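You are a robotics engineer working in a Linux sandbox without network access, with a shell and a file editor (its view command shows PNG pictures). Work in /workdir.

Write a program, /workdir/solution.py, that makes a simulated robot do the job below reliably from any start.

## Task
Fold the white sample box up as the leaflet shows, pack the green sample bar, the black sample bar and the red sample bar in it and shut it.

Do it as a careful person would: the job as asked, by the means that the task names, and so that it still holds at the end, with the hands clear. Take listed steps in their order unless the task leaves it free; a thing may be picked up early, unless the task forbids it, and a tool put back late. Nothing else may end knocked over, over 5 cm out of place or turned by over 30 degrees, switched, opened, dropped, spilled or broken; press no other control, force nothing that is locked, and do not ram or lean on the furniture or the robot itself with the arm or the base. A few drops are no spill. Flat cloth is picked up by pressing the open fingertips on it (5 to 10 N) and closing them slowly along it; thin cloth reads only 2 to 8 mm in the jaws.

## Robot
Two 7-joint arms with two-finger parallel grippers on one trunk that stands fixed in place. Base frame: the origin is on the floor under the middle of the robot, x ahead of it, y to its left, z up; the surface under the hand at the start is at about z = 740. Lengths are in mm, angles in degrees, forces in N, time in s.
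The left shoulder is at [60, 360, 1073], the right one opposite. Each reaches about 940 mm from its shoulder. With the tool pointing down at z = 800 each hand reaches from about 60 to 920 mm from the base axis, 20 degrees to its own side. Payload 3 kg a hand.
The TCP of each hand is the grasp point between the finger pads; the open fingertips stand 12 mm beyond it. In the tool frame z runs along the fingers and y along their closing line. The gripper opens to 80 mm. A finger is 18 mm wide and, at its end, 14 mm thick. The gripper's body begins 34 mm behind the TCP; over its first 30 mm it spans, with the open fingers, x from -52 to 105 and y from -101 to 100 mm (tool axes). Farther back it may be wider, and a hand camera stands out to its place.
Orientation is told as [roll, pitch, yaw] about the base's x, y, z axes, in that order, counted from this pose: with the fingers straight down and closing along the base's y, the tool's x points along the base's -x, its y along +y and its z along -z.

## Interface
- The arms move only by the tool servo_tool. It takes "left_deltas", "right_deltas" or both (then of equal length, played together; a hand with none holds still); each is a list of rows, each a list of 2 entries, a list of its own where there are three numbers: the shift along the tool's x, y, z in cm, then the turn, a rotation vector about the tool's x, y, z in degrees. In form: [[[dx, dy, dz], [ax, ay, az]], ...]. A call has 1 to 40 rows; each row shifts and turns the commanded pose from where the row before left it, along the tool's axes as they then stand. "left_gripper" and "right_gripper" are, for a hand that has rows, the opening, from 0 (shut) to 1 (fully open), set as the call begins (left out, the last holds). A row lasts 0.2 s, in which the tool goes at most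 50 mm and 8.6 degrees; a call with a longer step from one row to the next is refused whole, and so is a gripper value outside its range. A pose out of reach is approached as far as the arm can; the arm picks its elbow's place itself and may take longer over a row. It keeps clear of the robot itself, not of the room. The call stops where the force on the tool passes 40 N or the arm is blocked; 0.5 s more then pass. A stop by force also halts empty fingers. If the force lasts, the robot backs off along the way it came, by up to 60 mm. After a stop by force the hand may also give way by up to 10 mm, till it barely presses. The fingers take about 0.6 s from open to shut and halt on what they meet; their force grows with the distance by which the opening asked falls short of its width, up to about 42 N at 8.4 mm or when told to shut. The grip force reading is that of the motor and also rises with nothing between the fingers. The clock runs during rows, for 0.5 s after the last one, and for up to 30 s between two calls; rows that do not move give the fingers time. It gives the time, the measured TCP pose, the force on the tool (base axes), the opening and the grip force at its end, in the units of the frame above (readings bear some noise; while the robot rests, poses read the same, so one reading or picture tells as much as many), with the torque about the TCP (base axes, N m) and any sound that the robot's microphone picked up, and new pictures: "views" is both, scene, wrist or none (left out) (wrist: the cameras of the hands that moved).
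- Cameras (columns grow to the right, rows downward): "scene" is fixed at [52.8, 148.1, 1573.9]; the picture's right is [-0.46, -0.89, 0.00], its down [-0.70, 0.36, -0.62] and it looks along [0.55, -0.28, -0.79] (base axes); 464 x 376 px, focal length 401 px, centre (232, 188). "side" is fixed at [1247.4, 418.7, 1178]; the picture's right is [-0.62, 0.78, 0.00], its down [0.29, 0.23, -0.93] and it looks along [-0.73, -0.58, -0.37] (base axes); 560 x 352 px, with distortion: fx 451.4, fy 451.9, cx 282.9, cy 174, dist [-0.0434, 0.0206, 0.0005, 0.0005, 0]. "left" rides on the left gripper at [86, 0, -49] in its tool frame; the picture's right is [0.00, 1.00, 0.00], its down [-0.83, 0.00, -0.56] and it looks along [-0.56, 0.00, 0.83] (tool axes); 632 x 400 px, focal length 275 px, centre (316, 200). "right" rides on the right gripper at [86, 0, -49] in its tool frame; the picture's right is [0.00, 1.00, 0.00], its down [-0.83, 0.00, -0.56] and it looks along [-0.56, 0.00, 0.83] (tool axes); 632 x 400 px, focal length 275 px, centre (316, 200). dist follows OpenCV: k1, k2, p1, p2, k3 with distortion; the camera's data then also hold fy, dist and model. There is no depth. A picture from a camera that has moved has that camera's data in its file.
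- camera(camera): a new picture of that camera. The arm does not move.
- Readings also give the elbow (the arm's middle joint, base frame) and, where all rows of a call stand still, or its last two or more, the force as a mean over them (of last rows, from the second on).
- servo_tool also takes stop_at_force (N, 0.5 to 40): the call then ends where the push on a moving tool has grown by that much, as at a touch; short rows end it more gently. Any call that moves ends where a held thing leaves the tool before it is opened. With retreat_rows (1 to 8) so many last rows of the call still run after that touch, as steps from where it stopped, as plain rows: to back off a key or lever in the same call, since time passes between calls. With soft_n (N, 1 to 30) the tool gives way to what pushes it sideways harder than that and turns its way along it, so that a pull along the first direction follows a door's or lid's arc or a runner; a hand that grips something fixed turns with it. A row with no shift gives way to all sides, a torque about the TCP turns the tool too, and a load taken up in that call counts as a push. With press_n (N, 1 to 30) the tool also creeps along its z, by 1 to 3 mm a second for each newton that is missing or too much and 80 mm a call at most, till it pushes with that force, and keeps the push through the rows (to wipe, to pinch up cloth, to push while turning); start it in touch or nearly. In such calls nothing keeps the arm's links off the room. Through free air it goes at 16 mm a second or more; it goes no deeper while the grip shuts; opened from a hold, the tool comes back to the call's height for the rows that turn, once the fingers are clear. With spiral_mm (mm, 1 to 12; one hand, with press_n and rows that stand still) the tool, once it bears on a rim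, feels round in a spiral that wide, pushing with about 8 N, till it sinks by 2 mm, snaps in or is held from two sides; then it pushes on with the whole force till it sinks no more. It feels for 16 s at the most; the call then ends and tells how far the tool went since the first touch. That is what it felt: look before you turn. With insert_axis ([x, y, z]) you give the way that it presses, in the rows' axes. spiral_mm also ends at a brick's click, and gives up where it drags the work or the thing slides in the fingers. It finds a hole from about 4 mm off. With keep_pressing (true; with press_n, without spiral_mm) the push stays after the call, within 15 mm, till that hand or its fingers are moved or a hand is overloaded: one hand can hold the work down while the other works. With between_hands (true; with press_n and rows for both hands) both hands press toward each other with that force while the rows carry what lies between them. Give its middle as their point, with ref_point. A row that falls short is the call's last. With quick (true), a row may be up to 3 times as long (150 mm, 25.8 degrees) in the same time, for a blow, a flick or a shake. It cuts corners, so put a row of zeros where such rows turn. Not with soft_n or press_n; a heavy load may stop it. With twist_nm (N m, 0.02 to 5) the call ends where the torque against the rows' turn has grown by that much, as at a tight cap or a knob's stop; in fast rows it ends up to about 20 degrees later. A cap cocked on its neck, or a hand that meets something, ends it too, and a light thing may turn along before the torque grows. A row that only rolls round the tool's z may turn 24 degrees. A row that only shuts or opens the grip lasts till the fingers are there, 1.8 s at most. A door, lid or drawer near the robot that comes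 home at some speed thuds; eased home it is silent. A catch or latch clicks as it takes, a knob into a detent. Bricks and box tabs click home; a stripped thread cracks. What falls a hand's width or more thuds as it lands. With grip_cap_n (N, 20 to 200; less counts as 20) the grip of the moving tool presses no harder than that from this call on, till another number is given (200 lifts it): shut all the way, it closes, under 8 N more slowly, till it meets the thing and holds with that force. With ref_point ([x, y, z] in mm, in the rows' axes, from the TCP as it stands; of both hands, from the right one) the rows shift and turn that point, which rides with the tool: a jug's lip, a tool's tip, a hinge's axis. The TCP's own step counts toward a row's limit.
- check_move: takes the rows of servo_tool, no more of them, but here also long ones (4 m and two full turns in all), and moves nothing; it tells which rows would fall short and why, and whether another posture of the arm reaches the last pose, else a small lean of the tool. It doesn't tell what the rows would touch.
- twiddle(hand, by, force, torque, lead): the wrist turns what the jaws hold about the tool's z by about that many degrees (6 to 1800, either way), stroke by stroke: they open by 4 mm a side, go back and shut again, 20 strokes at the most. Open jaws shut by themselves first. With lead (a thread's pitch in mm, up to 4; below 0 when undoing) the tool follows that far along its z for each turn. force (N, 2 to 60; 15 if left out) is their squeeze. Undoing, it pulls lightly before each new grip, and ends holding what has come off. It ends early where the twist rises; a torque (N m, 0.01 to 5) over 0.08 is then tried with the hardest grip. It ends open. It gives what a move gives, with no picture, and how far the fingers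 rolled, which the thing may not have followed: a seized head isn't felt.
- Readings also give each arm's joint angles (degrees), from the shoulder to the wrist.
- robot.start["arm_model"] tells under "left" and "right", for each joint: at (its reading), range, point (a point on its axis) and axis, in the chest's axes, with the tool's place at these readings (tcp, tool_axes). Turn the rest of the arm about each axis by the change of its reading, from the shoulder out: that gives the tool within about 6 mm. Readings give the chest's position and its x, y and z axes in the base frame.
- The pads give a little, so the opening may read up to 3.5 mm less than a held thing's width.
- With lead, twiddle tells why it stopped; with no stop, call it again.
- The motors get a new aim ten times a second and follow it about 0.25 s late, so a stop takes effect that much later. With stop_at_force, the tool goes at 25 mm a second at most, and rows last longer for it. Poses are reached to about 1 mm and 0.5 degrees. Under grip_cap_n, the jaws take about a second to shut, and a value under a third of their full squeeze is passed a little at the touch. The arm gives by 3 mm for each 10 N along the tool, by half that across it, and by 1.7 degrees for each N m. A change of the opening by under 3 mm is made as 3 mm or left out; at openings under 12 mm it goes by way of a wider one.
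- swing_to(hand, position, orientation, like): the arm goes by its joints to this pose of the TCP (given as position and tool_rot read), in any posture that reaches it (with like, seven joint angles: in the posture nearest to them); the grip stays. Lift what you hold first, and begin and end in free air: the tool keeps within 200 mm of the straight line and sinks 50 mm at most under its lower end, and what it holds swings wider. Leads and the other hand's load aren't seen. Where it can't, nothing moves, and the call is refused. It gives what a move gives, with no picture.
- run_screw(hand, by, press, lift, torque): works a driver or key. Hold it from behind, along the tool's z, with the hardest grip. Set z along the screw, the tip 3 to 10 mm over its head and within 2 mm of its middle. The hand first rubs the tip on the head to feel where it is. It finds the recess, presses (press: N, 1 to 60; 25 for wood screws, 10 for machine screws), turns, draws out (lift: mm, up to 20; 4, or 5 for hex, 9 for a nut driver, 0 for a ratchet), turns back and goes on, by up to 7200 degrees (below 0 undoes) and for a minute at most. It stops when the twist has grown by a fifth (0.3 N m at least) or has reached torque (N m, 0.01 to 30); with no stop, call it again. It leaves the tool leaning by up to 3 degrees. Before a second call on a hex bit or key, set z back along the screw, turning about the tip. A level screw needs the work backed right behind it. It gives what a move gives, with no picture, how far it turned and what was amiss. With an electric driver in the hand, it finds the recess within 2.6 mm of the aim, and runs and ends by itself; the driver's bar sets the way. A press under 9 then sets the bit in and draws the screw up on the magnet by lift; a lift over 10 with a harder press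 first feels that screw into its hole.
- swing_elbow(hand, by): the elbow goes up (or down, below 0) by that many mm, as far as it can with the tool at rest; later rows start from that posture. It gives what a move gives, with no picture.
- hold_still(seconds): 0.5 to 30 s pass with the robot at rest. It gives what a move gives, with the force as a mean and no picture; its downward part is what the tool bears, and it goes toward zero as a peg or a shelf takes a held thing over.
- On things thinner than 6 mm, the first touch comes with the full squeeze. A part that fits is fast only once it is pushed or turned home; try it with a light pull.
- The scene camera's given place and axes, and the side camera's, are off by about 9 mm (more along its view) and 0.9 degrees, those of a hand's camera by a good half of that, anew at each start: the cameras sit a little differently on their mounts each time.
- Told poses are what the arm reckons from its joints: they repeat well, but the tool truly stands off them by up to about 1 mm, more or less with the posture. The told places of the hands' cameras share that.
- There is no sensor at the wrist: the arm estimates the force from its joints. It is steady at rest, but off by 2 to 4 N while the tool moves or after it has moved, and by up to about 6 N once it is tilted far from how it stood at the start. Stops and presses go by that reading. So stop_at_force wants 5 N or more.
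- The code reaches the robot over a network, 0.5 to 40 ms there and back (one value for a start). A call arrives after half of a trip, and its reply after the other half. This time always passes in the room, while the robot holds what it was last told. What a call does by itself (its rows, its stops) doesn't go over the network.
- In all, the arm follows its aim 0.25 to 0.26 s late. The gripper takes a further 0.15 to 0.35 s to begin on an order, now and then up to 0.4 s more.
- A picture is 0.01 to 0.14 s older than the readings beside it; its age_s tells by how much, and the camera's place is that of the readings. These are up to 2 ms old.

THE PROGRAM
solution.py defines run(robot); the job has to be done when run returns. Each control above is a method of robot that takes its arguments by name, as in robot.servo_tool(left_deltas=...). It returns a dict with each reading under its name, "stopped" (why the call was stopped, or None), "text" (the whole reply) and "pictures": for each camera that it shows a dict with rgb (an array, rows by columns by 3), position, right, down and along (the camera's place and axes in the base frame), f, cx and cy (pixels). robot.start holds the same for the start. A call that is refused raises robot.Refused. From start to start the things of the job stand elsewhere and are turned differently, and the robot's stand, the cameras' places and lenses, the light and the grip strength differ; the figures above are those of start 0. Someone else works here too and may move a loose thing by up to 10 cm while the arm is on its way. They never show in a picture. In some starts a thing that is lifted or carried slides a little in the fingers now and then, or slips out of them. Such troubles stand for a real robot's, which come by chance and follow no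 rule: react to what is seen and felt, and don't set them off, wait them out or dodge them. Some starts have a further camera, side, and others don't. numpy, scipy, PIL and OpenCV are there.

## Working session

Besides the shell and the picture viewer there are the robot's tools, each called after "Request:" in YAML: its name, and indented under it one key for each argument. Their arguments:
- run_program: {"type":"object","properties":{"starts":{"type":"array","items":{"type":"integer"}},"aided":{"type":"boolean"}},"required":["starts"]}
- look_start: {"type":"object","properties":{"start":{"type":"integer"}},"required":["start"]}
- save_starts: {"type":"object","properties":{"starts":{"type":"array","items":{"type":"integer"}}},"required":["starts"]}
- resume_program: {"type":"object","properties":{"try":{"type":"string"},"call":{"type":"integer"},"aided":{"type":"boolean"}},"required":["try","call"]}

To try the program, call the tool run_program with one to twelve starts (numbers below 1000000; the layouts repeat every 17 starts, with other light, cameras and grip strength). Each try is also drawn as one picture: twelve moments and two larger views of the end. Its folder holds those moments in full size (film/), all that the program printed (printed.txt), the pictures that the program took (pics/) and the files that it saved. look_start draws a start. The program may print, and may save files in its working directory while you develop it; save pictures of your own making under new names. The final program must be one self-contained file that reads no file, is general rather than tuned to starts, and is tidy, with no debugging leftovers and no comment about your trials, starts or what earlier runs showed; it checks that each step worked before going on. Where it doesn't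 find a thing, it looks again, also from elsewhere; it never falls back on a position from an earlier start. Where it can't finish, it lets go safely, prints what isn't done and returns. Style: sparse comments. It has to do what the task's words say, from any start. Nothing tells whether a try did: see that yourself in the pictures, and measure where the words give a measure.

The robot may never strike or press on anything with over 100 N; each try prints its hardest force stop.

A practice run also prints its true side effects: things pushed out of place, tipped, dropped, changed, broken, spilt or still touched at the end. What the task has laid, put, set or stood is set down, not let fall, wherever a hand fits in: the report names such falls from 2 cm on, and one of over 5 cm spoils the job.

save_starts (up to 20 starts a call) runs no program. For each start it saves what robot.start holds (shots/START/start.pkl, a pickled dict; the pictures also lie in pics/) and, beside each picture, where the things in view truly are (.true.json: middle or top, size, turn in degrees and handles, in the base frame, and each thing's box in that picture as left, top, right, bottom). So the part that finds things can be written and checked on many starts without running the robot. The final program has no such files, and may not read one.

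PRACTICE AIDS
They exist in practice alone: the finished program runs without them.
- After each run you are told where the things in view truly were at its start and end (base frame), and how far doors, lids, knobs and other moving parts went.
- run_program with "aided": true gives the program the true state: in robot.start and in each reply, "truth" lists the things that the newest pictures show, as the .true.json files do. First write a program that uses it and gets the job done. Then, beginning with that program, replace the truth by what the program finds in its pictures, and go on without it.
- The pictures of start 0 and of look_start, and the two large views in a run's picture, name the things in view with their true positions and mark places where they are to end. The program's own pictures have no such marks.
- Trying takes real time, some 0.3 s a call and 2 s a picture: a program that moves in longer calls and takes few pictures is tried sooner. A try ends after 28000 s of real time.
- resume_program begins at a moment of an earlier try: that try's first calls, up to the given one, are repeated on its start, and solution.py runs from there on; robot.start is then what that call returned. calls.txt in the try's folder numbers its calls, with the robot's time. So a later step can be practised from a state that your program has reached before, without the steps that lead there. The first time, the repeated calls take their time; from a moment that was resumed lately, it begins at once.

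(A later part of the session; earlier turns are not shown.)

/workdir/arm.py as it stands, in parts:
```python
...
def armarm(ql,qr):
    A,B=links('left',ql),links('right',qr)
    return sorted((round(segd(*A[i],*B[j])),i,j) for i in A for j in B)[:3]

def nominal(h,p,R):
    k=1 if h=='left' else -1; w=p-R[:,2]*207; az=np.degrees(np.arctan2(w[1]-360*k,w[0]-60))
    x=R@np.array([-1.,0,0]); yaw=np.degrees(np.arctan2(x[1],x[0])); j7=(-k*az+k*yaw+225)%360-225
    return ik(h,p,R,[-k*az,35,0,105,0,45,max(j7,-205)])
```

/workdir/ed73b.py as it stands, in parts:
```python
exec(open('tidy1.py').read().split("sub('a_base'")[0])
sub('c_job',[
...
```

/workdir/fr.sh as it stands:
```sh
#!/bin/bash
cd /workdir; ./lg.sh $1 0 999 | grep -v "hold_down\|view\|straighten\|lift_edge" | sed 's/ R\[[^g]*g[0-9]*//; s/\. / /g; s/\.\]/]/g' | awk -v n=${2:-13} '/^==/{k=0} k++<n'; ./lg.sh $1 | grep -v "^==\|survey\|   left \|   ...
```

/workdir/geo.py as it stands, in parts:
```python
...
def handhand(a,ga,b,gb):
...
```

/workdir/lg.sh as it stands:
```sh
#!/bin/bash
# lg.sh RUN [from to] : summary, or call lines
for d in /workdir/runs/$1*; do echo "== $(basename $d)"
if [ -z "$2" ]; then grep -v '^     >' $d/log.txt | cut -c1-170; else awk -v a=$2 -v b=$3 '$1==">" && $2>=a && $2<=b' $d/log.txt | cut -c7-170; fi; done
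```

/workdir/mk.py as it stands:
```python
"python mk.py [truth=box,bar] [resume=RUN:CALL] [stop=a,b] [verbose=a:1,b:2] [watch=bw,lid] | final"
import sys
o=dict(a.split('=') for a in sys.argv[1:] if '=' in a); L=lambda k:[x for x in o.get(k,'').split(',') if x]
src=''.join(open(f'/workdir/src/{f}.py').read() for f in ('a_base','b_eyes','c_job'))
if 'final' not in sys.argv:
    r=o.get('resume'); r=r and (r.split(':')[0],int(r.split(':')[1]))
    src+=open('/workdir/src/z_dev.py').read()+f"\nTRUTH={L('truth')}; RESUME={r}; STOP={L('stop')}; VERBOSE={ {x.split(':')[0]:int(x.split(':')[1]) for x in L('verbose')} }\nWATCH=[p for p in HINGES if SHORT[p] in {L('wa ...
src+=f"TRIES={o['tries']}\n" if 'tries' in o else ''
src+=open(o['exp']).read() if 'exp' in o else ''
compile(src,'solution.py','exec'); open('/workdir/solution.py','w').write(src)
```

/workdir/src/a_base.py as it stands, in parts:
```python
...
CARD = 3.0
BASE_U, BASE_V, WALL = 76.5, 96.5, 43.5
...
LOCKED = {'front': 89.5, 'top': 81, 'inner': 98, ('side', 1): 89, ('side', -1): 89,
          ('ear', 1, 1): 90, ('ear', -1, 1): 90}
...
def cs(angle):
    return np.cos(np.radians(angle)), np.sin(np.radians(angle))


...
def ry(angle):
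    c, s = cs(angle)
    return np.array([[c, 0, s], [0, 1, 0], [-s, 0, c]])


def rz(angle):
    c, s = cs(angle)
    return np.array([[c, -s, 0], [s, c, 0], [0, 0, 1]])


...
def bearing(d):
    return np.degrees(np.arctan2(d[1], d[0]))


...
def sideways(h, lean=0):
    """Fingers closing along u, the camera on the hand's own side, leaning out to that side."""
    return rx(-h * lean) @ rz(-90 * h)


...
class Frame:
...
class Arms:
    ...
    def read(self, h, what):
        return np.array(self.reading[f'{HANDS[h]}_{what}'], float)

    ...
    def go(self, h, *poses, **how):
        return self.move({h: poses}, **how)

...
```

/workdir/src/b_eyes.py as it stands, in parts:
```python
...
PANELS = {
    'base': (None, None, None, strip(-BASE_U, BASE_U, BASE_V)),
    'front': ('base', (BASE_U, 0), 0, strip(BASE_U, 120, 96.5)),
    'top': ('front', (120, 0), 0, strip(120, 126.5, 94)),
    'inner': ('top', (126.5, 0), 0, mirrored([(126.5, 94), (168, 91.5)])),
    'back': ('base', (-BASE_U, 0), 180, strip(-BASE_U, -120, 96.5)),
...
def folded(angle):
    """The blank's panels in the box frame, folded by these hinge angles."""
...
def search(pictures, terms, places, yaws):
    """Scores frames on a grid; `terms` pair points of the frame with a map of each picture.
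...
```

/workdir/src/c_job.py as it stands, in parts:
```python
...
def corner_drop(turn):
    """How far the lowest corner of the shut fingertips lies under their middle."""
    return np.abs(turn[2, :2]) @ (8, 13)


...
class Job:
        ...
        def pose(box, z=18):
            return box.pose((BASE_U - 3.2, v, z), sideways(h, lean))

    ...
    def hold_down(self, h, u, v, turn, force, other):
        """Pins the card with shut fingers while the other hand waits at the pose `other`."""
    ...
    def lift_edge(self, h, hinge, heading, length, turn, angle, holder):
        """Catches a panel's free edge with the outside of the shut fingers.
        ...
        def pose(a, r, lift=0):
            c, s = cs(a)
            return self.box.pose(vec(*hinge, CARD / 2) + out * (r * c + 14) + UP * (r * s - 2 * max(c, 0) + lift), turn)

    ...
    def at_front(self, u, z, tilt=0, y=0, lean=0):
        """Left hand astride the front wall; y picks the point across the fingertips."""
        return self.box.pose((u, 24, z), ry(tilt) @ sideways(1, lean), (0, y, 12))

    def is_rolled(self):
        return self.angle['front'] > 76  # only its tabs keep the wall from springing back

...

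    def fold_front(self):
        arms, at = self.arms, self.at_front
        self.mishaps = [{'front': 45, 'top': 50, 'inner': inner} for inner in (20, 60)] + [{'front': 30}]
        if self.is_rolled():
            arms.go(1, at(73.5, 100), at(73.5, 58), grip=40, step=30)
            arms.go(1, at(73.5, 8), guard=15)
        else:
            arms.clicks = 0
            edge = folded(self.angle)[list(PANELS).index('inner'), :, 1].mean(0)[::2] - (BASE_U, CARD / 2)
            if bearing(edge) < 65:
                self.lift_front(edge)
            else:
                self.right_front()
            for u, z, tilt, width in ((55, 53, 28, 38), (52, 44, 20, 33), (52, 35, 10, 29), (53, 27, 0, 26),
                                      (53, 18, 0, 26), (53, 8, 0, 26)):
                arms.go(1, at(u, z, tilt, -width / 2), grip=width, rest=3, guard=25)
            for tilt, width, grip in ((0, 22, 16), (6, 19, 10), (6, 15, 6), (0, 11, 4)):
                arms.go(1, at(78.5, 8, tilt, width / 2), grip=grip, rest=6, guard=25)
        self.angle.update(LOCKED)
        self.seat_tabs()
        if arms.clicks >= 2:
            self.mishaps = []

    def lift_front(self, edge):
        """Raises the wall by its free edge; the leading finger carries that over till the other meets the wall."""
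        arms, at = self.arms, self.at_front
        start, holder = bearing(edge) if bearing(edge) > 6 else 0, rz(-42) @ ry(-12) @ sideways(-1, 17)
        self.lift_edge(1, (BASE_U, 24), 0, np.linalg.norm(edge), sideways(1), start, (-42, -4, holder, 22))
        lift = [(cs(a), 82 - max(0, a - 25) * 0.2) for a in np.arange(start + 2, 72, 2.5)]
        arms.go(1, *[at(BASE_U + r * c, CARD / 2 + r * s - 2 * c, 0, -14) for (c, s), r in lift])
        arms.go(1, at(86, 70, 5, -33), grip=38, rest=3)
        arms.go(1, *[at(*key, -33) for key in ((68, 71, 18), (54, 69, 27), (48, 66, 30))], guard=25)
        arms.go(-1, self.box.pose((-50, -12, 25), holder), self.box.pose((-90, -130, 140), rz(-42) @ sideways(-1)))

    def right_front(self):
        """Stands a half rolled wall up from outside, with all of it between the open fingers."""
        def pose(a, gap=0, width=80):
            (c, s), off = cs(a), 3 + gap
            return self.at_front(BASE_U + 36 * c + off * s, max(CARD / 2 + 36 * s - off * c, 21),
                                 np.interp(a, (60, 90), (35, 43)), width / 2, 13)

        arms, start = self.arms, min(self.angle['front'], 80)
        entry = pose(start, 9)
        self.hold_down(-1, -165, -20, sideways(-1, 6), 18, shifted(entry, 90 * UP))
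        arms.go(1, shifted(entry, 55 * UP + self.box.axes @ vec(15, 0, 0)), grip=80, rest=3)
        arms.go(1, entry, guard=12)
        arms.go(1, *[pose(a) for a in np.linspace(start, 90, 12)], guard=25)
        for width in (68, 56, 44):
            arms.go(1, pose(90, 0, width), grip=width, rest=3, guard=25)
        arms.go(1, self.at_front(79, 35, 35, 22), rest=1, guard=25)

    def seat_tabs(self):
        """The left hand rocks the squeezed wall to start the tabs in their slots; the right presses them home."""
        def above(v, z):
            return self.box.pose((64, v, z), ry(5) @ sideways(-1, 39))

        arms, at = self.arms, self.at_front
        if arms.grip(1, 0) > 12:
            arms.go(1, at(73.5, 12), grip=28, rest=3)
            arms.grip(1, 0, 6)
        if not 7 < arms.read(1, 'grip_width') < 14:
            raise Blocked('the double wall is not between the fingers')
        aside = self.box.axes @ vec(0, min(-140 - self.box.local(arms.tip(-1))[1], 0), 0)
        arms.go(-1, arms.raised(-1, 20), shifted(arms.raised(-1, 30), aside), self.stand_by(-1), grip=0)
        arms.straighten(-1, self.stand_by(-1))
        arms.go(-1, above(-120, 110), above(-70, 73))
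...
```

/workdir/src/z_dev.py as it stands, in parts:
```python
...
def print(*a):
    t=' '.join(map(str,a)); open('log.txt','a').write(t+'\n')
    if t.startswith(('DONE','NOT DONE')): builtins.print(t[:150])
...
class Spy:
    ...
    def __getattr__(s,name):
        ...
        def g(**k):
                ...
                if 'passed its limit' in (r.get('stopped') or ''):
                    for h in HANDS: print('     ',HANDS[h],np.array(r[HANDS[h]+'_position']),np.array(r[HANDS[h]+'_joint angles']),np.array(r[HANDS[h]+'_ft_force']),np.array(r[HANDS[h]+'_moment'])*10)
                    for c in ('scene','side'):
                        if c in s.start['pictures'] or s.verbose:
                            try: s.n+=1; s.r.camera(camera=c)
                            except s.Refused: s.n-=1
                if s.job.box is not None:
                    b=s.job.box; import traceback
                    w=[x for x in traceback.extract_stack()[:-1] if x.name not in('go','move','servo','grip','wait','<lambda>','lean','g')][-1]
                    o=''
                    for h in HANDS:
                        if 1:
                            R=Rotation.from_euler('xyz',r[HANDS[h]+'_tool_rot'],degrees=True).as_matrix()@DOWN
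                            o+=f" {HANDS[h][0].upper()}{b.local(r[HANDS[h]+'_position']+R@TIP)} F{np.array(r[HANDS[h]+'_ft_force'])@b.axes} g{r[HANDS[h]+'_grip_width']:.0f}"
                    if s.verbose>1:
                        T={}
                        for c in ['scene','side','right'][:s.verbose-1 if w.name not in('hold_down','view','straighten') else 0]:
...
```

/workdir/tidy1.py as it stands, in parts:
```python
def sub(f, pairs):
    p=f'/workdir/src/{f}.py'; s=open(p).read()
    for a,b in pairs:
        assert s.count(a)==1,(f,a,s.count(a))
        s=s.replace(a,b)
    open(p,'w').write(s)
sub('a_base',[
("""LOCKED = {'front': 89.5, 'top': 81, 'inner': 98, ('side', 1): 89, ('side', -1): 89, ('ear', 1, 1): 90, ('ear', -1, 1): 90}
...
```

Request:
resume_program:
  try: "080_start50"
  call: 171
  aided: true

```text
start 50: the program ran to its end; ended at 499 s after 153 calls; force stops 0; side effects: none; picture: runs/085_start50/film.png
truly, at the start (base frame, mm): white sample box middle [564.0, -153.0, 741.0], turned 74.0 degrees; green sample bar middle [813.0, 100.0, 749.0], turned -174.0 degrees; white sample box inside top [562.0, -153.0, 743.0], turned 74.0 degrees; black sample bar middle [791.0, -93.0, 749.0], turned -171.0 degrees; red sample bar middle [770.0, -251.0, 749.0], turned -24.0 degrees; sample box leaflet middle [617.0, -417.0, 873.0], turned 179.0 degrees; white sample box right back ear middle [502.0, -13.0, 741.0], turned to 0.0 degrees (shut 90.0, open 0.0); white sample box right lid wing middle [406.0, 4.0, 741.0], turned to 0.0 degrees (shut 90.0, open 0.0); white sample box right side middle [596.0, -40.0, 741.0], turned to 0.0 degrees (shut 90.0, open 0.0); white sample box left side middle [532.0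, -267.0, 741.0], turned to 0.0 degrees (shut 90.0, open 0.0); white sample box left back ear middle [438.0, -240.0, 741.0], turned to 0.0 degrees (shut 90.0, open 0.0); white sample box back wall middle [469.0, -127.0, 741.0], turned to -0.0 degrees (shut 90.0, open 0.0); white sample box lid middle [380.0, -101.0, 741.0], turned to 0.0 degrees (shut 90.0, open 0.0); white sample box left front ear middle [628.0, -294.0, 741.0], turned to -0.0 degrees (shut 90.0, open 0.0); white sample box left lid wing middle [348.0, -205.0, 741.0], turned to 0.0 degrees (shut 90.0, open 0.0); white sample box lid flap middle [294.0, -77.0, 741.0], turned to 0.0 degrees (shut 90.0, open 0.0)
truly, at the end (base frame, mm): white sample box middle [502.0, 56.0, 742.0], turned 90.0 degrees; green sample bar middle [813.0, 100.0, 749.0], turned -174.0 degrees; white sample box inside top [500.0, 56.0, 743.0], turned 90.0 degrees; black sample bar middle [791.0, -93.0, 749.0], turned -171.0 degrees; red sample bar middle [770.0, -251.0, 749.0], turned -24.0 degrees; white sample box right side middle [502.0, 153.0, 763.0], turned to 88.7 degrees (shut 90.0, open 0.0); white sample box right back ear middle [425.0, 129.0, 763.0], turned to 80.4 degrees (shut 90.0, open 0.0); white sample box left side middle [502.0, -41.0, 763.0], turned to 88.7 degrees (shut 90.0, open 0.0); white sample box left back ear middle [424.0, -17.0, 763.0], turned to 78.9 degrees (shut 90.0, open 0.0); white sample box wall top middle [576.0, 56.0, 785.0], turned to 80.1 degrees (shut 90.0, open 0.0); white sample box inner wall middle [572.0, 56.0, 765.0], turned to 98.8 degrees (shut 90.0, open 0.0); white sample box back wall middle [404.0, 56.0, 741.0], turned to -0.0 degrees (shut 90.0, open 0.0); white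 sample box front wall middle [579.0, 56.0, 763.0], turned to 89.4 degrees (shut 90.0, open 0.0); white sample box right lid wing middle [308.0, 164.0, 742.0], turned to 0.0 degrees (shut 90.0, open 0.0); white sample box left lid wing middle [308.0, -53.0, 742.0], turned to 0.1 degrees (shut 90.0, open 0.0); white sample box lid middle [311.0, 56.0, 741.0], turned to 0.0 degrees (shut 90.0, open 0.0)
truly, parts that move: white sample box right back ear turns from 90 (shut) to 0 (open) degrees: 0 at the start, 0 to 80.6 on the way, 80.4 at the end; white sample box right lid wing turns from 90 (shut) to 0 (open) degrees: 0 at the start, 0 to 0.1 on the way, 0 at the end; white sample box right side turns from 90 (shut) to 0 (open) degrees: 0 at the start, 0 to 89.2 on the way, 88.7 at the end; white sample box left side turns from 90 (shut) to 0 (open) degrees: 0 at the start, 0 to 89.2 on the way, 88.7 at the end; white sample box left back ear turns from 90 (shut) to 0 (open) degrees: 0 at the start, 0 to 79.2 on the way, 78.9 at the end; white sample box back wall turns from 90 (shut) to 0 (open) degrees: -0 at the start, -0.7 to -0 on the way, -0 at the end; white sample box lid turns from 90 (shut) to 0 (open) degrees: 0 at the start, 0 to 0 on the way, 0 at the end; white sample box left front ear turns from 90 (shut) to 0 (open) degrees: -0 at the start, -0 to 101.7 on the way, 89.5 at the end
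NOT DONE rolling over the front wall dev stop
```

```bash
cd /workdir && ./fr.sh 085 16
```

```text
== 085_start50
 217 lift_front L[117 24 72] F[4 3 2] g0 fw=49 wt=34 iw=12 s+=77 fe+=82 s-=77 fe-=81 box[0 1]
 221 lift_front L[120 23 71] F[3 1 4] g38 fw=60 wt=39 iw=12 s+=77 fe+=82 s-=77 fe-=81 box[0 1]
 225 lift_front L[78 22 53] F[3 1 6] g38 fw=92 wt=36 iw=12 s+=77 fe+=99 s-=77 fe-=99 box[0 1]
 229 lift_front L[76 23 53] F[1 2 6] g38 fw=92 wt=36 iw=11 s+=77 fe+=99 s-=77 fe-=99 box[-2 -0]
 233 fold_front L[73 23 50] F[4 1 9] g38 fw=92 wt=37 iw=20 s+=78 fe+=100 s-=78 fe-=100 box[-2 -0]
 237 fold_front L[69 23 46] F[ 2 3 15] g34 fw=92 wt=51 iw=31 s+=81 fe+=102 s-=81 fe-=102 box[-2 -0]
 241 fold_front L[68 23 43] F[-0 3 19] g29 fw=91 wt=56 iw=51 s+=85 fe+=99 s-=85 fe-=99 box[-2 -0]
 245 fold_front L[65 23 30] F[-1 -0 5] g26 fw=87 wt=86 iw=51 s+=88 fe+=89 s-=88 fe-=89 box[-2 1]
 249 fold_front L[66 23 20] F[ 1 -1 2] g26 fw=88 wt=88 iw=65 s+=89 fe+=89 s-=89 fe-=89 box[-2 2]
 253 fold_front L[67 23 10] F[0 0 4] g26 fw=89 wt=92 iw=63 s+=89 fe+=90 s-=89 fe-=90 box[1 2]
 257 fold_front L[68 23 10] F[-1 0 3] g19 fw=90 wt=80 iw=84 s+=89 fe+=90 s-=89 fe-=90 box[-1 2]
 261 fold_front L[70 24 10] F[ 1 1 -0] g13 fw=89 wt=71 iw=102 s+=88 fe+=90 s-=88 fe-=90 box[-2 2]
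 265 fold_front L[71 23 10] F[-0 -0 2] g12 fw=89 wt=71 iw=104 s+=88 fe+=90 s-=88 fe-=90 box[-1 2]
 269 fold_front L[73 24 10] F[-0 0 2] g9 fw=90 wt=72 iw=108 s+=88 fe+=90 s-=88 fe-=90 box[0 2]
 273 seat_tabs L[73 24 10] F[-1 1 3] g9 fw=90 wt=72 iw=108 s+=88 fe+=90 s-=88 fe-=90 box[0 2]
320 491s the front wall 1 (502,56,0) fw=89 wt=80 iw=99 s+=89 fe+=90 s-=89 fe-=90  
NOT DONE rolling over the front wall dev stop
```

```bash
cd /workdir && python mk.py resume=075_start53:133 stop=creasing verbose=front:4 watch=fw,wt,iw,fe+,fe-,s+,s- tries=1
```

```text
(no output)
```

Request:
resume_program:
  try: "075_start53"
  call: 133
  aided: true

```text
start 53: the program ran to its end; ended at 417 s after 111 calls; force stops 1, the hardest at 52 N; side effects: none; picture: runs/086_start53/film.png
truly, at the start (base frame, mm): white sample box middle [540.0, -101.0, 741.0], turned 83.0 degrees; green sample bar middle [797.0, -16.0, 749.0], turned 24.0 degrees; white sample box inside top [539.0, -101.0, 743.0], turned 83.0 degrees; black sample bar middle [808.0, -171.0, 749.0], turned 154.0 degrees; red sample bar middle [790.0, -282.0, 749.0], turned 138.0 degrees; sample box leaflet middle [523.0, -491.0, 873.0], turned 172.0 degrees; white sample box right back ear middle [457.0, 27.0, 741.0], turned to 0.0 degrees (shut 90.0, open 0.0); white sample box left front ear middle [626.0, -230.0, 741.0], turned to -0.0 degrees (shut 90.0, open 0.0); white sample box right side middle [554.0, 16.0, 741.0], turned to 0.0 degrees (shut 90.0, open 0.0); white sample box left side middle [527.0, -218.0, 741.0], turned to 0.0 degrees (shut 90.0, open 0.0); white sample box right lid wing middle [360.0, 29.0, 741.0], turned to 0.0 degrees (shut 90.0, open 0.0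); white sample box back wall middle [443.0, -90.0, 741.0], turned to -0.0 degrees (shut 90.0, open 0.0); white sample box right front ear middle [654.0, 4.0, 741.0], turned to -0.0 degrees (shut 90.0, open 0.0); white sample box left back ear middle [430.0, -207.0, 741.0], turned to 0.0 degrees (shut 90.0, open 0.0); white sample box lid middle [350.0, -79.0, 741.0], turned to 0.0 degrees (shut 90.0, open 0.0); white sample box front wall middle [638.0, -113.0, 741.0], turned to -0.0 degrees (shut 90.0, open 0.0)
truly, at the end (base frame, mm): white sample box middle [431.0, -47.0, 742.0], turned 93.0 degrees; green sample bar middle [797.0, -16.0, 749.0], turned 24.0 degrees; white sample box inside top [429.0, -47.0, 743.0], turned 93.0 degrees; black sample bar middle [808.0, -171.0, 749.0], turned 154.0 degrees; red sample bar middle [790.0, -282.0, 749.0], turned 138.0 degrees; white sample box inner wall middle [535.0, -42.0, 798.0], turned to 4.5 degrees (shut 90.0, open 0.0); white sample box left front ear middle [512.0, -118.0, 768.0], turned to 79.3 degrees (shut 90.0, open 0.0); white sample box right front ear middle [505.0, 33.0, 769.0], turned to 80.3 degrees (shut 90.0, open 0.0); white sample box wall top middle [539.0, -42.0, 774.0], turned to 52.7 degrees (shut 90.0, open 0.0); white sample box left side middle [436.0, -148.0, 763.0], turned to 78.8 degrees (shut 90.0, open 0.0); white sample box right side middle [426.0, 55.0, 762.0], turned to 74.2 degrees (shut 90.0, open 0.0); white sample box front wall middle [523.0, -43.0, 756.0], turned to 42.2 degrees (shut 90.0, open 0.0); white sample box left back ear middle [357.0, -128.0, 767.0], turned to 78.6 degrees (shut 90.0, open 0.0); white sample box right back ear middle [349.0, 29.0, 769.0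], turned to 77.1 degrees (shut 90.0, open 0.0); sample box leaflet middle [523.0, -491.0, 873.0], turned 172.0 degrees
truly, parts that move: white sample box right back ear turns from 90 (shut) to 0 (open) degrees: 0 at the start, 0 to 133.5 on the way, 77.1 at the end; white sample box left front ear turns from 90 (shut) to 0 (open) degrees: -0 at the start, -1.3 to 136.8 on the way, 79.3 at the end; white sample box right side turns from 90 (shut) to 0 (open) degrees: 0 at the start, -0.1 to 127.4 on the way, 74.2 at the end; white sample box left side turns from 90 (shut) to 0 (open) degrees: 0 at the start, 0 to 134.9 on the way, 78.8 at the end; white sample box right lid wing turns from 90 (shut) to 0 (open) degrees: 0 at the start, 0 to 0 on the way, 0 at the end; white sample box back wall turns from 90 (shut) to 0 (open) degrees: -0 at the start, -0.7 to 0.2 on the way, -0 at the end; white sample box right front ear turns from 90 (shut) to 0 (open) degrees: -0 at the start, -0 to 138.4 on the way, 80.3 at the end; white sample box left back ear turns from 90 (shut) to 0 (open) degrees: 0 at the start, -1.3 to 136.1 on the way, 78.6 at the end
NOT DONE rolling over the front wall it did not work after several tries
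```

```bash
cd /workdir && ./fr.sh 086 13
```

```text
== 086_start53
 187 lift_front L[118 27 70] F[3 3 1] g0 fw=32 wt=56 iw=13 s+=72 fe+=80 s-=76 fe-=79 box[-2 0]
 191 lift_front L[120 27 68] F[2 2 3] g38 fw=41 wt=66 iw=11 s+=72 fe+=80 s-=76 fe-=79 box[-2 0]
 195 lift_front L[77 26 52] F[1 2 5] g38 fw=74 wt=66 iw=9 s+=72 fe+=92 s-=75 fe-=90 box[-2 0]
 199 lift_front L[77 25 51] F[1 3 6] g39 fw=72 wt=68 iw=10 s+=72 fe+=91 s-=75 fe-=88 box[-3 -1]
 203 fold_front L[73 25 48] F[ 1 -1 9] g39 fw=75 wt=73 iw=10 s+=74 fe+=100 s-=77 fe-=95 box[-3 -1]
 207 fold_front L[69 25 43] F[-1 3 13] g34 fw=75 wt=86 iw=11 s+=83 fe+=110 s-=85 fe-=102 box[-3 -1]
 211 fold_front L[69 25 41] F[ 0 3 18] g32 fw=75 wt=95 iw=12 s+=91 fe+=110 s-=90 fe-=100 box[-3 -1]
 215 fold_front L[69 24 43] F[-3 7 35] g30 fw=75 wt=93 iw=16 s+=91 fe+=110 s-=91 fe-=100 box[-3 -1]
 221 fold_front L[70 24 45] F[-1 0 6] g40 fw=76 wt=94 iw=11 s+=90 fe+=106 s-=90 fe-=98 box[-7 -2]
 225 let_go L[70 24 46] F[-0 -1 3] g80 fw=76 wt=91 iw=10 s+=88 fe+=99 s-=88 fe-=92 box[-25 -2]
 229 let_go L[70 24 92] F[-1 2 1] g80 fw=42 wt=53 iw=4 s+=74 fe+=80 s-=79 fe-=79 box[-74 -4]
 233 let_go L[ 70 24 103] F[-1 0 -0] g80 fw=42 wt=53 iw=4 s+=74 fe+=80 s-=79 fe-=79 box[-74 -4]
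240 386s the front wall 1 (431,-47,3) fw=42 wt=53 iw=4 lf=0 s-=79  cpu37
NOT DONE rolling over the front wall it did not work after several tries
```

```bash
cd /workdir && cat > t_cl.py <<'E'
import numpy as np,geo,arm
G={}; exec(''.join(open(f'src/{f}.py').read() for f in ('a_base','b_eyes','c_job')),G); globals().update({k:v for k,v in G.items() if k[0]!='_'})
geo.pts.__defaults__=(10,)
for bx,by in ((505,55),(505,-100),(465,-40)):
  box=Frame(bx,by); holder=rz(-42)@ry(-12)@sideways(-1,17); R=box.pose((-42,-4,CARD+corner_drop(holder)),holder)
  for lean in (0,8):
    o=[]
    for u,z,t,w in ((86+14,70,5,38),(51,52,28,32),(51,36,28,32),(51,36,20,30),(51,36,15,30),(51,35,10,29),(53,27,0,26)):
        L=box.pose((u,24,z),ry(t)@sideways(1,lean),(0,-w/2,12))
        q1,e=arm.nominal('left',*L); q2,_=arm.nominal('right',*R)
        o.append((t,round(geo.handhand(L,w,R,0)[0]),[round(a[0]) for a in arm.armarm(q1,q2)]))
    print(bx,by,lean,o)
E
python t_cl.py; grep -n "def armarm" -A14 arm.py
```

```text
505 55 0 [(5, 44, [197, 205, 209]), (28, 28, [205, 212, 214]), (28, 27, [199, 206, 210]), (20, 14, [186, 191, 196]), (15, 7, [176, 180, 185]), (10, 1, [165, 167, 169]), (0, -8, [142, 142, 142])]
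505 55 8 [(5, 51, [201, 207, 210]), (28, 32, [214, 215, 221]), (28, 28, [209, 213, 215]), (20, 14, [194, 197, 199]), (15, 6, [182, 184, 187]), (10, 0, [169, 170, 171]), (0, -8, [138, 138, 139])]
505 -100 0 [(5, 44, [215, 218, 222]), (28, 28, [212, 223, 226]), (28, 27, [210, 219, 220]), (20, 14, [196, 204, 205]), (15, 7, [187, 194, 194]), (10, 1, [177, 182, 182]), (0, -8, [157, 158, 158])]
505 -100 8 [(5, 51, [222, 223, 224]), (28, 32, [215, 234, 235]), (28, 28, [213, 230, 230]), (20, 14, [199, 212, 212]), (15, 6, [191, 200, 200]), (10, 0, [181, 186, 186]), (0, -8, [161, 161, 162])]
465 -40 0 [(5, 44, [214, 217, 219]), (28, 28, [212, 223, 227]), (28, 27, [210, 218, 220]), (20, 14, [196, 202, 203]), (15, 7, [187, 191, 191]), (10, 1, [177, 178, 178]), (0, -8, [156, 156, 156])]
465 -40 8 [(5, 51, [217, 218, 219]), (28, 32, [215, 232, 234]), (28, 28, [213, 227, 228]), (20, 14, [199, 208, 208]), (15, 6, [191, 194, 194]), (10, 0, [179, 179, 180]), (0, -8, [153, 153, 154])]
25:def armarm(ql,qr):
26-    A,B=links('left',ql),links('right',qr)
27-    return sorted((round(segd(*A[i],*B[j])),i,j) for i in A for j in B)[:3]
28-
29-def nominal(h,p,R):
30-    k=1 if h=='left' else -1; w=p-R[:,2]*207; az=np.degrees(np.arctan2(w[1]-360*k,w[0]-60))
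31-    x=R@np.array([-1.,0,0]); yaw=np.degrees(np.arctan2(x[1],x[0])); j7=(-k*az+k*yaw+225)%360-225
32-    return ik(h,p,R,[-k*az,35,0,105,0,45,max(j7,-205)])
```

```bash
cd /workdir && python - <<'E'
exec(open('tidy1.py').read().split("sub('a_base'")[0])
sub('c_job',[("""            for u, z, tilt, width in ((55, 53, 28, 38), (52, 44, 20, 33), (52, 35, 10, 29), (53, 27, 0, 26),
                                      (53, 18, 0, 26), (53, 8, 0, 26)):
                arms.go(1, at(u, z, tilt, -width / 2), grip=width, rest=3, guard=25)
""","""            for key in ((51, 32, 12, 28), (53, 26, 0, 26), (53, 18, 0, 26), (53, 8, 0, 26)):
                self.bear_on(*key)
"""),
("""((68, 71, 18), (54, 69, 27), (48, 66, 30))], guard=25)
""","""((68, 71, 18), (54, 69, 27), (48, 66, 30))], guard=25)
        self.bear_on(53, 38, 28, 37)
        self.pass_ears()
"""),
("""        arms.go(1, self.at_front(79, 35, 35, 22), rest=1, guard=25)
""","""        arms.go(1, self.at_front(79, 35, 35, 22), rest=1, guard=25)
        self.bear_on(49, 38, 28, 35)
        self.pass_ears()

    def bear_on(self, u, z, tilt, width):
        \"\"\"Puts the leading fingertip at (u, z), on the inner wall. Returns how hard it is borne up there.\"\"\"
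        self.arms.go(1, self.at_front(u, z, tilt, -width / 2), grip=width, rest=3, guard=25)
        return self.arms.read(1, 'ft_force')[2]

    def pass_ears(self):
        \"\"\"Each press draws the sides up but wedges the ears in under the inner wall; easing off frees them.\"\"\"
        for _ in range(4):
            self.bear_on(50, 53, 28, 32)
            if self.bear_on(51, 34, 27, 29) < 14:
                break
""")])
E
python mk.py resume=075_start53:133 stop=creasing verbose=front:4 watch=fw,wt,iw,fe+,fe-,s+,s- tries=1; sed -i "s/x.name not in('go','move','servo','grip','wait','<lambda>','lean','g')/x.name not in('go','move','servo','grip','wait','<lambda>','lean','g','bear_on')/" src/z_dev.py;  python mk.py resume=075_start53:133 stop=creasing verbose=front:4 watch=fw,wt,iw,fe+,fe-,s+,s- tries=1
```

```text
(no output)
```

Request:
resume_program:
  try: "075_start53"
  call: 133
  aided: true

```text
start 53: the program ran to its end; ended at 423 s after 174 calls; force stops 0; side effects: none; picture: runs/087_start53/film.png
truly, at the start (base frame, mm): white sample box middle [540.0, -101.0, 741.0], turned 83.0 degrees; green sample bar middle [797.0, -16.0, 749.0], turned 24.0 degrees; white sample box inside top [539.0, -101.0, 743.0], turned 83.0 degrees; black sample bar middle [808.0, -171.0, 749.0], turned 154.0 degrees; red sample bar middle [790.0, -282.0, 749.0], turned 138.0 degrees; sample box leaflet middle [523.0, -491.0, 873.0], turned 172.0 degrees; white sample box right back ear middle [457.0, 27.0, 741.0], turned to 0.0 degrees (shut 90.0, open 0.0); white sample box left front ear middle [626.0, -230.0, 741.0], turned to -0.0 degrees (shut 90.0, open 0.0); white sample box right side middle [554.0, 16.0, 741.0],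 turned to 0.0 degrees (shut 90.0, open 0.0); white sample box left side middle [527.0, -218.0, 741.0], turned to 0.0 degrees (shut 90.0, open 0.0); white sample box right lid wing middle [360.0, 29.0, 741.0], turned to 0.0 degrees (shut 90.0, open 0.0); white sample box back wall middle [443.0, -90.0, 741.0], turned to -0.0 degrees (shut 90.0, open 0.0); white sample box right front ear middle [654.0, 4.0, 741.0], turned to -0.0 degrees (shut 90.0, open 0.0); white sample box left back ear middle [430.0, -207.0, 741.0], turned to 0.0 degrees (shut 90.0, open 0.0); white sample box lid middle [350.0, -79.0, 741.0], turned to 0.0 degrees (shut 90.0, open 0.0); white sample box front wall middle [638.0, -113.0, 741.0], turned to -0.0 degrees (shut 90.0, open 0.0)
truly, at the end (base frame, mm): white sample box middle [508.0, -44.0, 742.0], turned 91.0 degrees; green sample bar middle [797.0, -16.0, 749.0], turned 24.0 degrees; white sample box inside top [506.0, -44.0, 743.0], turned 91.0 degrees; black sample bar middle [808.0, -171.0, 749.0], turned 154.0 degrees; red sample bar middle [790.0, -282.0, 749.0], turned 138.0 degrees; white sample box left back ear middle [431.0, -119.0, 763.0], turned to 78.6 degrees (shut 90.0, open 0.0); white sample box left side middle [510.0, -141.0, 763.0], turned to 88.7 degrees (shut 90.0, open 0.0); white sample box right side middle [506.0, 53.0, 763.0], turned to 88.7 degrees (shut 90.0, open 0.0); white sample box right back ear middle [428.0, 27.0, 763.0], turned to 77.1 degrees (shut 90.0, open 0.0); white sample box wall top middle [581.0, -43.0, 785.0], turned to 80.3 degrees (shut 90.0, open 0.0); white sample box back wall middle [409.0, -46.0, 742.0], turned to -0.0 degrees (shut 90.0, open 0.0); white sample box left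 lid wing middle [316.0, -156.0, 742.0], turned to 0.0 degrees (shut 90.0, open 0.0); white sample box inner wall middle [577.0, -43.0, 765.0], turned to 98.6 degrees (shut 90.0, open 0.0); white sample box right lid wing middle [311.0, 60.0, 742.0], turned to 0.0 degrees (shut 90.0, open 0.0); white sample box front wall middle [584.0, -43.0, 763.0], turned to 89.4 degrees (shut 90.0, open 0.0); white sample box lid middle [316.0, -48.0, 741.0], turned to 0.0 degrees (shut 90.0, open 0.0)
truly, parts that move: white sample box right back ear turns from 90 (shut) to 0 (open) degrees: 0 at the start, 0 to 77.3 on the way, 77.1 at the end; white sample box left front ear turns from 90 (shut) to 0 (open) degrees: -0 at the start, -0 to 98.1 on the way, 89.5 at the end; white sample box right side turns from 90 (shut) to 0 (open) degrees: 0 at the start, 0 to 91.9 on the way, 88.7 at the end; white sample box left side turns from 90 (shut) to 0 (open) degrees: 0 at the start, 0 to 90.2 on the way, 88.7 at the end; white sample box right lid wing turns from 90 (shut) to 0 (open) degrees: 0 at the start, 0 to 0 on the way, 0 at the end; white sample box back wall turns from 90 (shut) to 0 (open) degrees: -0 at the start, -0.7 to 0.3 on the way, -0 at the end; white sample box right front ear turns from 90 (shut) to 0 (open) degrees: -0 at the start, -0 to 107.9 on the way, 89.5 at the end; white sample box left back ear turns from 90 (shut) to 0 (open) degrees: 0 at the start, 0 to 78.8 on the way, 78.6 at the end
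NOT DONE rolling over the front wall dev stop
```

```bash
cd /workdir && ./fr.sh 087 20
```

```text
== 087_start53
 179 lift_front L[118 27 69] F[1 2 2] g0 fw=32 wt=57 iw=13 s+=72 fe+=80 s-=76 fe-=79 box[-2 1]
 183 lift_front L[120 26 67] F[1 3 3] g38 fw=39 wt=70 iw=11 s+=72 fe+=80 s-=76 fe-=79 box[-2 1]
 187 lift_front L[77 25 51] F[2 1 5] g38 fw=72 wt=69 iw=9 s+=72 fe+=92 s-=75 fe-=89 box[-2 1]
 191 lift_front L[71 24 35] F[ 0 1 15] g38 fw=73 wt=95 iw=12 s+=90 fe+=108 s-=90 fe-=98 box[-1 1]
 195 pass_ears L[65 25 45] F[ 1 1 -1] g34 fw=84 wt=77 iw=6 s+=83 fe+=102 s-=85 fe-=95 box[-1 1]
 199 pass_ears L[66 24 34] F[ 0 3 16] g30 fw=85 wt=95 iw=11 s+=92 fe+=101 s-=90 fe-=89 box[-1 1]
 203 pass_ears L[65 24 45] F[0 1 3] g33 fw=86 wt=75 iw=5 s+=85 fe+=93 s-=87 fe-=89 box[-1 1]
 207 pass_ears L[66 24 33] F[-1 -0 13] g30 fw=85 wt=94 iw=18 s+=90 fe+=90 s-=90 fe-=89 box[-1 1]
 211 lift_front L[65 24 31] F[-2 -0 11] g30 fw=86 wt=94 iw=21 s+=90 fe+=89 s-=90 fe-=89 box[-1 1]
 215 fold_front L[66 24 32] F[-1 -1 9] g28 fw=88 wt=98 iw=24 s+=90 fe+=90 s-=90 fe-=90 box[-1 1]
 219 fold_front L[67 24 29] F[-3 -0 10] g25 fw=88 wt=98 iw=37 s+=90 fe+=90 s-=90 fe-=90 box[1 1]
 223 fold_front L[68 24 21] F[-2 1 11] g26 fw=88 wt=98 iw=47 s+=90 fe+=90 s-=90 fe-=90 box[2 1]
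 227 fold_front L[68 24 11] F[-0 -1 7] g26 fw=89 wt=98 iw=56 s+=90 fe+=90 s-=90 fe-=90 box[3 0]
 231 fold_front L[69 24 9] F[-0 0 4] g23 fw=89 wt=93 iw=66 s+=89 fe+=90 s-=89 fe-=90 box[2 1]
 235 fold_front L[70 24 9] F[-1 -3 6] g20 fw=88 wt=87 iw=76 s+=89 fe+=90 s-=89 fe-=90 box[3 0]
 239 fold_front L[72 24 9] F[-3 1 8] g19 fw=88 wt=85 iw=79 s+=89 fe+=90 s-=89 fe-=90 box[4 0]
 243 fold_front L[73 24 10] F[-3 2 9] g19 fw=89 wt=83 iw=81 s+=88 fe+=90 s-=88 fe-=90 box[ 5 -1]
 247 seat_tabs L[74 24 10] F[-3 2 9] g19 fw=89 wt=82 iw=82 s+=88 fe+=90 s-=88 fe-=90 box[ 5 -1]
 251 seat_tabs L[74 25 11] F[-2 0 1] g29 fw=88 wt=82 iw=71 s+=88 fe+=89 s-=88 fe-=89 box[10 0]
303 416s the front wall 1 (508,-44,1) fw=89 wt=80 iw=99 s+=89 fe+=90 s-=89 fe-=90  
NOT DONE rolling over the front wall dev stop
```

```bash
cd /workdir; ./fr.sh 087 40 | sed -n 20,33p; python - <<'E'
import glob,re
for d in sorted(glob.glob('runs/06[5-9]_start*')+glob.glob('runs/07[1-5]_start*')+glob.glob('runs/080_start*')):
    L=[l for l in open(d+'/log.txt') if l.split()[:1]==['>']]
    idx=[i for i,l in enumerate(L) if l.split()[2]=='seat_tabs']
    if not idx: continue
    i=idx[0]
    g=lambda l:re.search(r'g(\d+) R',l)[1]
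    print(d[5:].replace('start',''),[int(g(l)) for l in L[i-4:i+1]],end='; ')
E
```

```text
 251 seat_tabs L[74 25 11] F[-2 0 1] g29 fw=88 wt=82 iw=71 s+=88 fe+=89 s-=88 fe-=89 box[10 0]
 255 seat_tabs L[74 25 12] F[0 1 1] g14 fw=90 wt=70 iw=102 s+=88 fe+=91 s-=88 fe-=91 box[ 4 -1]
 259 seat_tabs L[75 25 11] F[-1 1 2] g9 fw=90 wt=71 iw=109 s+=88 fe+=90 s-=88 fe-=90 box[ 2 -0]
 264 seat_tabs L[74 25 11] F[0 0 2] g9 fw=90 wt=71 iw=109 s+=88 fe+=90 s-=88 fe-=90 box[ 2 -0]
 268 seat_tabs L[74 25 11] F[0 0 2] g9 fw=90 wt=71 iw=109 s+=88 fe+=90 s-=88 fe-=90 box[ 2 -0]
 272 seat_tabs L[77 24 10] F[ 1 2 16] g12 fw=91 wt=79 iw=101 s+=89 fe+=90 s-=89 fe-=90 box[ 3 -2] heard: click, click
 276 seat_tabs L[77 24 10] F[ 1 2 16] g12 fw=91 wt=79 iw=101 s+=89 fe+=90 s-=89 fe-=90 box[ 3 -2]
 280 seat_tabs L[77 24 10] F[ 1 2 15] g12 fw=91 wt=79 iw=101 s+=89 fe+=90 s-=89 fe-=90 box[ 3 -2]
 284 seat_tabs L[77 24 10] F[ 1 2 16] g12 fw=91 wt=80 iw=101 s+=89 fe+=90 s-=89 fe-=90 box[ 3 -2]
 288 seat_tabs L[74 24 7] F[-2 0 0] g20 fw=89 wt=80 iw=99 s+=89 fe+=90 s-=89 fe-=90 box[ 3 -2]
 292 seat_tabs L[74 25 13] F[-1 1 0] g70 fw=89 wt=80 iw=99 s+=89 fe+=90 s-=89 fe-=90 box[ 3 -2]
 296 seat_tabs L[ 74 24 100] F[-1 -0 1] g70 fw=89 wt=80 iw=99 s+=89 fe+=90 s-=89 fe-=90 box[ 3 -2]
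 300 seat_tabs L[74 24 99] F[-2 0 1] g70 fw=89 wt=80 iw=99 s+=89 fe+=90 s-=89 fe-=90 box[ 3 -2]
 307 let_go L[-49 137 280] F[1 1 1] g80 fw=89 wt=80 iw=99 s+=89 s-=89 box[-0 -1]
065_17 [20, 14, 12, 9, 9]; 065_19 [18, 12, 10, 9, 9]; 065_24 [18, 12, 11, 9, 9]; 065_26 [20, 14, 13, 9, 9]; 065_29 [20, 14, 13, 9, 9]; 065_30 [19, 13, 10, 9, 9]; 067_23 [19, 14, 13, 9, 9]; 067_25 [17, 11, 9, 9, 9]; 067_33 [21, 16, 14, 9, 9]; 067_35 [19, 14, 12, 9, 9]; 067_37 [18, 11, 10, 9, 9]; 067_38 [16, 10, 9, 9, 9]; 067_39 [18, 11, 10, 9, 9]; 067_44 [20, 14, 12, 9, 9]; 071_28 [20, 15, 13, 9, 9]; 071_31 [19, 14, 13, 9, 9]; 071_32 [21, 17, 16, 15, 14]; 071_41 [22, 20, 19, 19, 19]; 071_50 [19, 13, 10, 9, 9]; 071_51 [13, 10, 10, 9, 9]; 071_54 [18, 12, 12, 9, 9]; 071_55 [19, 14, 12, 9, 9]; 071_56 [19, 13, 11, 9, 9]; 071_61 [20, 17, 17, 9, 9]; 075_45 [18, 12, 11, 9, 9]; 075_47 [19, 14, 12, 9, 9]; 075_52 [21, 15, 13, 9, 9]; 075_53 [19, 14, 13, 10, 9]; 075_57 [19, 15, 14, 9, 9]; 075_58 [18, 13, 11, 9, 9]; 075_59 [19, 13, 10, 9, 9]; 075_60 [20, 14, 12, 9, 9]; 075_63 [21, 13, 12, 9, 9]; 075_67 [20, 14, 12, 9, 9]; 080_37 [19, 12, 11, 9, 9]; 080_45 [18, 12, 12, 9, 9]; 080_50 [16, 10, 6, 4, 0]; 080_53 [16, 10, 6, 5, 0]; 080_58 [20, 16, 16, 9, 9]; 080_60 [20, 14, 13, 9, 9]; 
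```

```bash
cd /workdir && python - <<'E'
exec(open('tidy1.py').read().split("sub('a_base'")[0])
s=open('src/c_job.py').read()
a=s.index("    def fold_front(self):"); b=s.index("    def right_front(self):")
new='''    def fold_front(self):
        arms, at = self.arms, self.at_front
        self.mishaps = [{'front': 45, 'top': 50, 'inner': inner} for inner in (20, 60)] + [{'front': 30}]
        if self.is_rolled():
            arms.go(1, at(73.5, 100), at(73.5, 58), grip=40, step=30)
            arms.go(1, at(73.5, 8), guard=15)
        else:
            arms.clicks = 0
            edge = folded(self.angle)[list(PANELS).index('inner'), :, 1].mean(0)[::2] - (BASE_U, CARD / 2)
            if bearing(edge) < 65 or edge[1] > 75:
                self.lift_front(edge)
            else:
                self.right_front()
            for key in ((51, 32, 12, 28), (53, 26, 0, 26), (53, 18, 0, 26), (53, 8, 0, 26)):
                load = self.bear_on(*key)
            z = 8 + np.clip(load, 0, 10) / 3  # the inner wall has to rise as its tabs scrape along the base
            for tilt, width, grip in ((0, 22, 16), (6, 19, 10), (6, 15, 6), (0, 11, 4)):
                arms.go(1, at(78.5, z, tilt, width / 2), grip=grip, rest=6, guard=25)
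        self.angle.update(LOCKED)
        self.seat_tabs()
        if arms.clicks >= 2:
            self.mishaps = []

    def lift_front(self, edge):
        """Raises the wall by its free edge; the leading finger carries that over till the other is behind the wall."""
        arms, at = self.arms, self.at_front
        start, turn = bearing(edge) if bearing(edge) > 6 else 0, rz(-42) @ ry(-12) @ sideways(-1, 17)
        if start < 65:
            self.lift_edge(1, (BASE_U, 24), 0, np.linalg.norm(edge), sideways(1), start, (-42, -4, turn, 22))
            lift = [(cs(a), 82 - max(0, a - 25) * 0.2) for a in np.arange(start + 2, 72, 2.5)]
            arms.go(1, *[at(BASE_U + r * c, CARD / 2 + r * s - 2 * c, 0, -14) for (c, s), r in lift])
        else:
            self.hold_down(-1, -42, -4, turn, 22, at(130, 130, 0, -14))
            arms.go(1, at(130, 68, 0, -14), at(110, 68, 0, -14), step=15)
        arms.go(1, at(86, 70, 5, -33), grip=38, rest=3)
        arms.go(1, *[at(*key, -33) for key in ((68, 71, 18), (54, 69, 27), (48, 66, 30))], guard=25)
        self.bear_on(53, 38, 28, 37)
        self.pass_ears()
        arms.go(-1, self.box.pose((-50, -12, 25), turn), self.box.pose((-90, -130, 140), rz(-42) @ sideways(-1)))

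'''
open('src/c_job.py','w').write(s[:a]+new+s[b:])
E
grep -h "front wall" runs/071_start55/log.txt runs/075_start53/log.txt runs/080_start5[03]/log.txt runs/06[12]*/log.txt | grep -v "^ \|^roll" | cut -c1-130; python mk.py resume=080_start50:207 stop=creasing verbose=front:4 watch=fw,wt,iw,fe+,fe-,s+,s- tries=1
```

```text
182 424s the front wall 1 (509,-99,3) fw=90 wt=70 iw=108 s+=88 fe+=90 s-=88 fe-=90 ERR wt-63 cpu56
202 488s the front wall 2 (506,-99,3) wt=81 iw=98 ERR wt-74 
172 392s the front wall 1 (439,-46,2) fw=48 wt=49 iw=9  cpu28
204 465s the front wall 2 (438,-46,2) iw=12  
236 523s the front wall 3 (436,-46,2) iw=18  
275 604s the front wall 4 (436,-48,2) fw=89 wt=81 iw=98 s+=89 fe+=90 s-=89 fe-=90  
171 400s the front wall 1 (503,53,0) wt=10  cpu37
207 487s the front wall 2 (426,53,1) fw=53 wt=36 iw=5 lf=1 s+=81  cpu35
239 565s the front wall 3 (427,54,1) wt=27 iw=44  cpu29
286 681s the front wall 4 (424,55,-0) wt=38 iw=70 ERR wt+35 iw-36 cpu32
332 790s the front wall 5 (416,57,-2) wt=42 ERR wt+27 iw-27 cpu33
362 859s the front wall 6 (417,58,-2)  ERR fe-+8 
NOT DONE rolling over the front wall it did not work after several tries
168 388s the front wall 1 (504,-51,-0) fw=5 wt=10 iw=-1  cpu38
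205 474s the front wall 2 (435,-55,2) fw=54 wt=39 lf=-1 s+=80 s-=80  cpu34
242 564s the front wall 3 (428,-55,2) wt=51 iw=5  cpu34
289 675s the front wall 4 (413,-65,10) fw=89 wt=82 iw=96 lf=2 s+=89 fe+=89 s-=89 fe-=90  
NOT DONE rolling over the front wall dev stop
```

Request:
resume_program:
  try: "080_start50"
  call: 207
  aided: true

```text
start 50: the program ran to its end; ended at 564 s after 57 calls; force stops 1, the hardest at 55 N; side effects: none; picture: runs/088_start50/film.png
truly, at the start (base frame, mm): white sample box middle [564.0, -153.0, 741.0], turned 74.0 degrees; green sample bar middle [813.0, 100.0, 749.0], turned -174.0 degrees; white sample box inside top [562.0, -153.0, 743.0], turned 74.0 degrees; black sample bar middle [791.0, -93.0, 749.0], turned -171.0 degrees; red sample bar middle [770.0, -251.0, 749.0], turned -24.0 degrees; sample box leaflet middle [617.0, -417.0, 873.0], turned 179.0 degrees; white sample box right back ear middle [502.0, -13.0, 741.0], turned to 0.0 degrees (shut 90.0, open 0.0); white sample box right lid wing middle [406.0, 4.0, 741.0], turned to 0.0 degrees (shut 90.0, open 0.0); white sample box right side middle [596.0, -40.0, 741.0], turned to 0.0 degrees (shut 90.0, open 0.0); white sample box left side middle [532.0, -267.0, 741.0], turned to 0.0 degrees (shut 90.0, open 0.0); white sample box left back ear middle [438.0, -240.0, 741.0], turned to 0.0 degrees (shut 90.0, open 0.0); white sample box back wall middle [469.0, -127.0, 741.0], turned to -0.0 degrees (shut 90.0, open 0.0); white sample box lid middle [380.0, -101.0, 741.0], turned to 0.0 degrees (shut 90.0, open 0.0); white sample box left front ear middle [628.0, -294.0, 741.0], turned to -0.0 degrees (shut 90.0, open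 0.0); white sample box left lid wing middle [348.0, -205.0, 741.0], turned to 0.0 degrees (shut 90.0, open 0.0); white sample box lid flap middle [294.0, -77.0, 741.0], turned to 0.0 degrees (shut 90.0, open 0.0)
truly, at the end (base frame, mm): white sample box middle [426.0, 54.0, 742.0], turned 91.0 degrees; green sample bar middle [813.0, 100.0, 749.0], turned -174.0 degrees; white sample box inside top [424.0, 54.0, 743.0], turned 91.0 degrees; black sample bar middle [791.0, -93.0, 749.0], turned -171.0 degrees; red sample bar middle [770.0, -251.0, 749.0], turned -24.0 degrees; white sample box inner wall middle [525.0, 55.0, 804.0], turned to 9.0 degrees (shut 90.0, open 0.0); white sample box left front ear middle [504.0, -19.0, 767.0], turned to 81.3 degrees (shut 90.0, open 0.0); white sample box right front ear middle [501.0, 128.0, 767.0], turned to 83.8 degrees (shut 90.0, open 0.0); white sample box left side middle [427.0, -46.0, 763.0], turned to 79.8 degrees (shut 90.0, open 0.0); white sample box right side middle [424.0, 154.0, 763.0], turned to 80.6 degrees (shut 90.0, open 0.0); white sample box wall top middle [528.0, 55.0, 780.0], turned to 36.3 degrees (shut 90.0, open 0.0); white sample box left back ear middle [349.0, -24.0, 767.0], turned to 78.9 degrees (shut 90.0, open 0.0); white sample box right back ear middle [348.0, 129.0, 767.0], turned to 80.3 degrees (shut 90.0, open 0.0); white sample box front wall middle [515.0, 55.0, 759.0], turned to 53.4 degrees (shut 90.0, open 0.0); white sample box back wall middle [328.0, 52.0, 741.0], turned to -0.0 degrees (shut 90.0, open 0.0)
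truly, parts that move: white sample box right back ear turns from 90 (shut) to 0 (open) degrees: 0 at the start, 0 to 80.5 on the way, 80.3 at the end; white sample box right lid wing turns from 90 (shut) to 0 (open) degrees: 0 at the start, 0 to 0.1 on the way, 0 at the end; white sample box right side turns from 90 (shut) to 0 (open) degrees: 0 at the start, 0 to 85.1 on the way, 80.6 at the end; white sample box left side turns from 90 (shut) to 0 (open) degrees: 0 at the start, 0 to 85.3 on the way, 79.8 at the end; white sample box left back ear turns from 90 (shut) to 0 (open) degrees: 0 at the start, 0 to 79.1 on the way, 78.9 at the end; white sample box back wall turns from 90 (shut) to 0 (open) degrees: -0 at the start, -0 to -0 on the way, -0 at the end; white sample box lid turns from 90 (shut) to 0 (open) degrees: 0 at the start, 0 to 0.1 on the way, 0 at the end; white sample box left front ear turns from 90 (shut) to 0 (open) degrees: -0 at the start, -0 to 125.9 on the way, 81.3 at the end
NOT DONE rolling over the front wall it did not work after several tries
```

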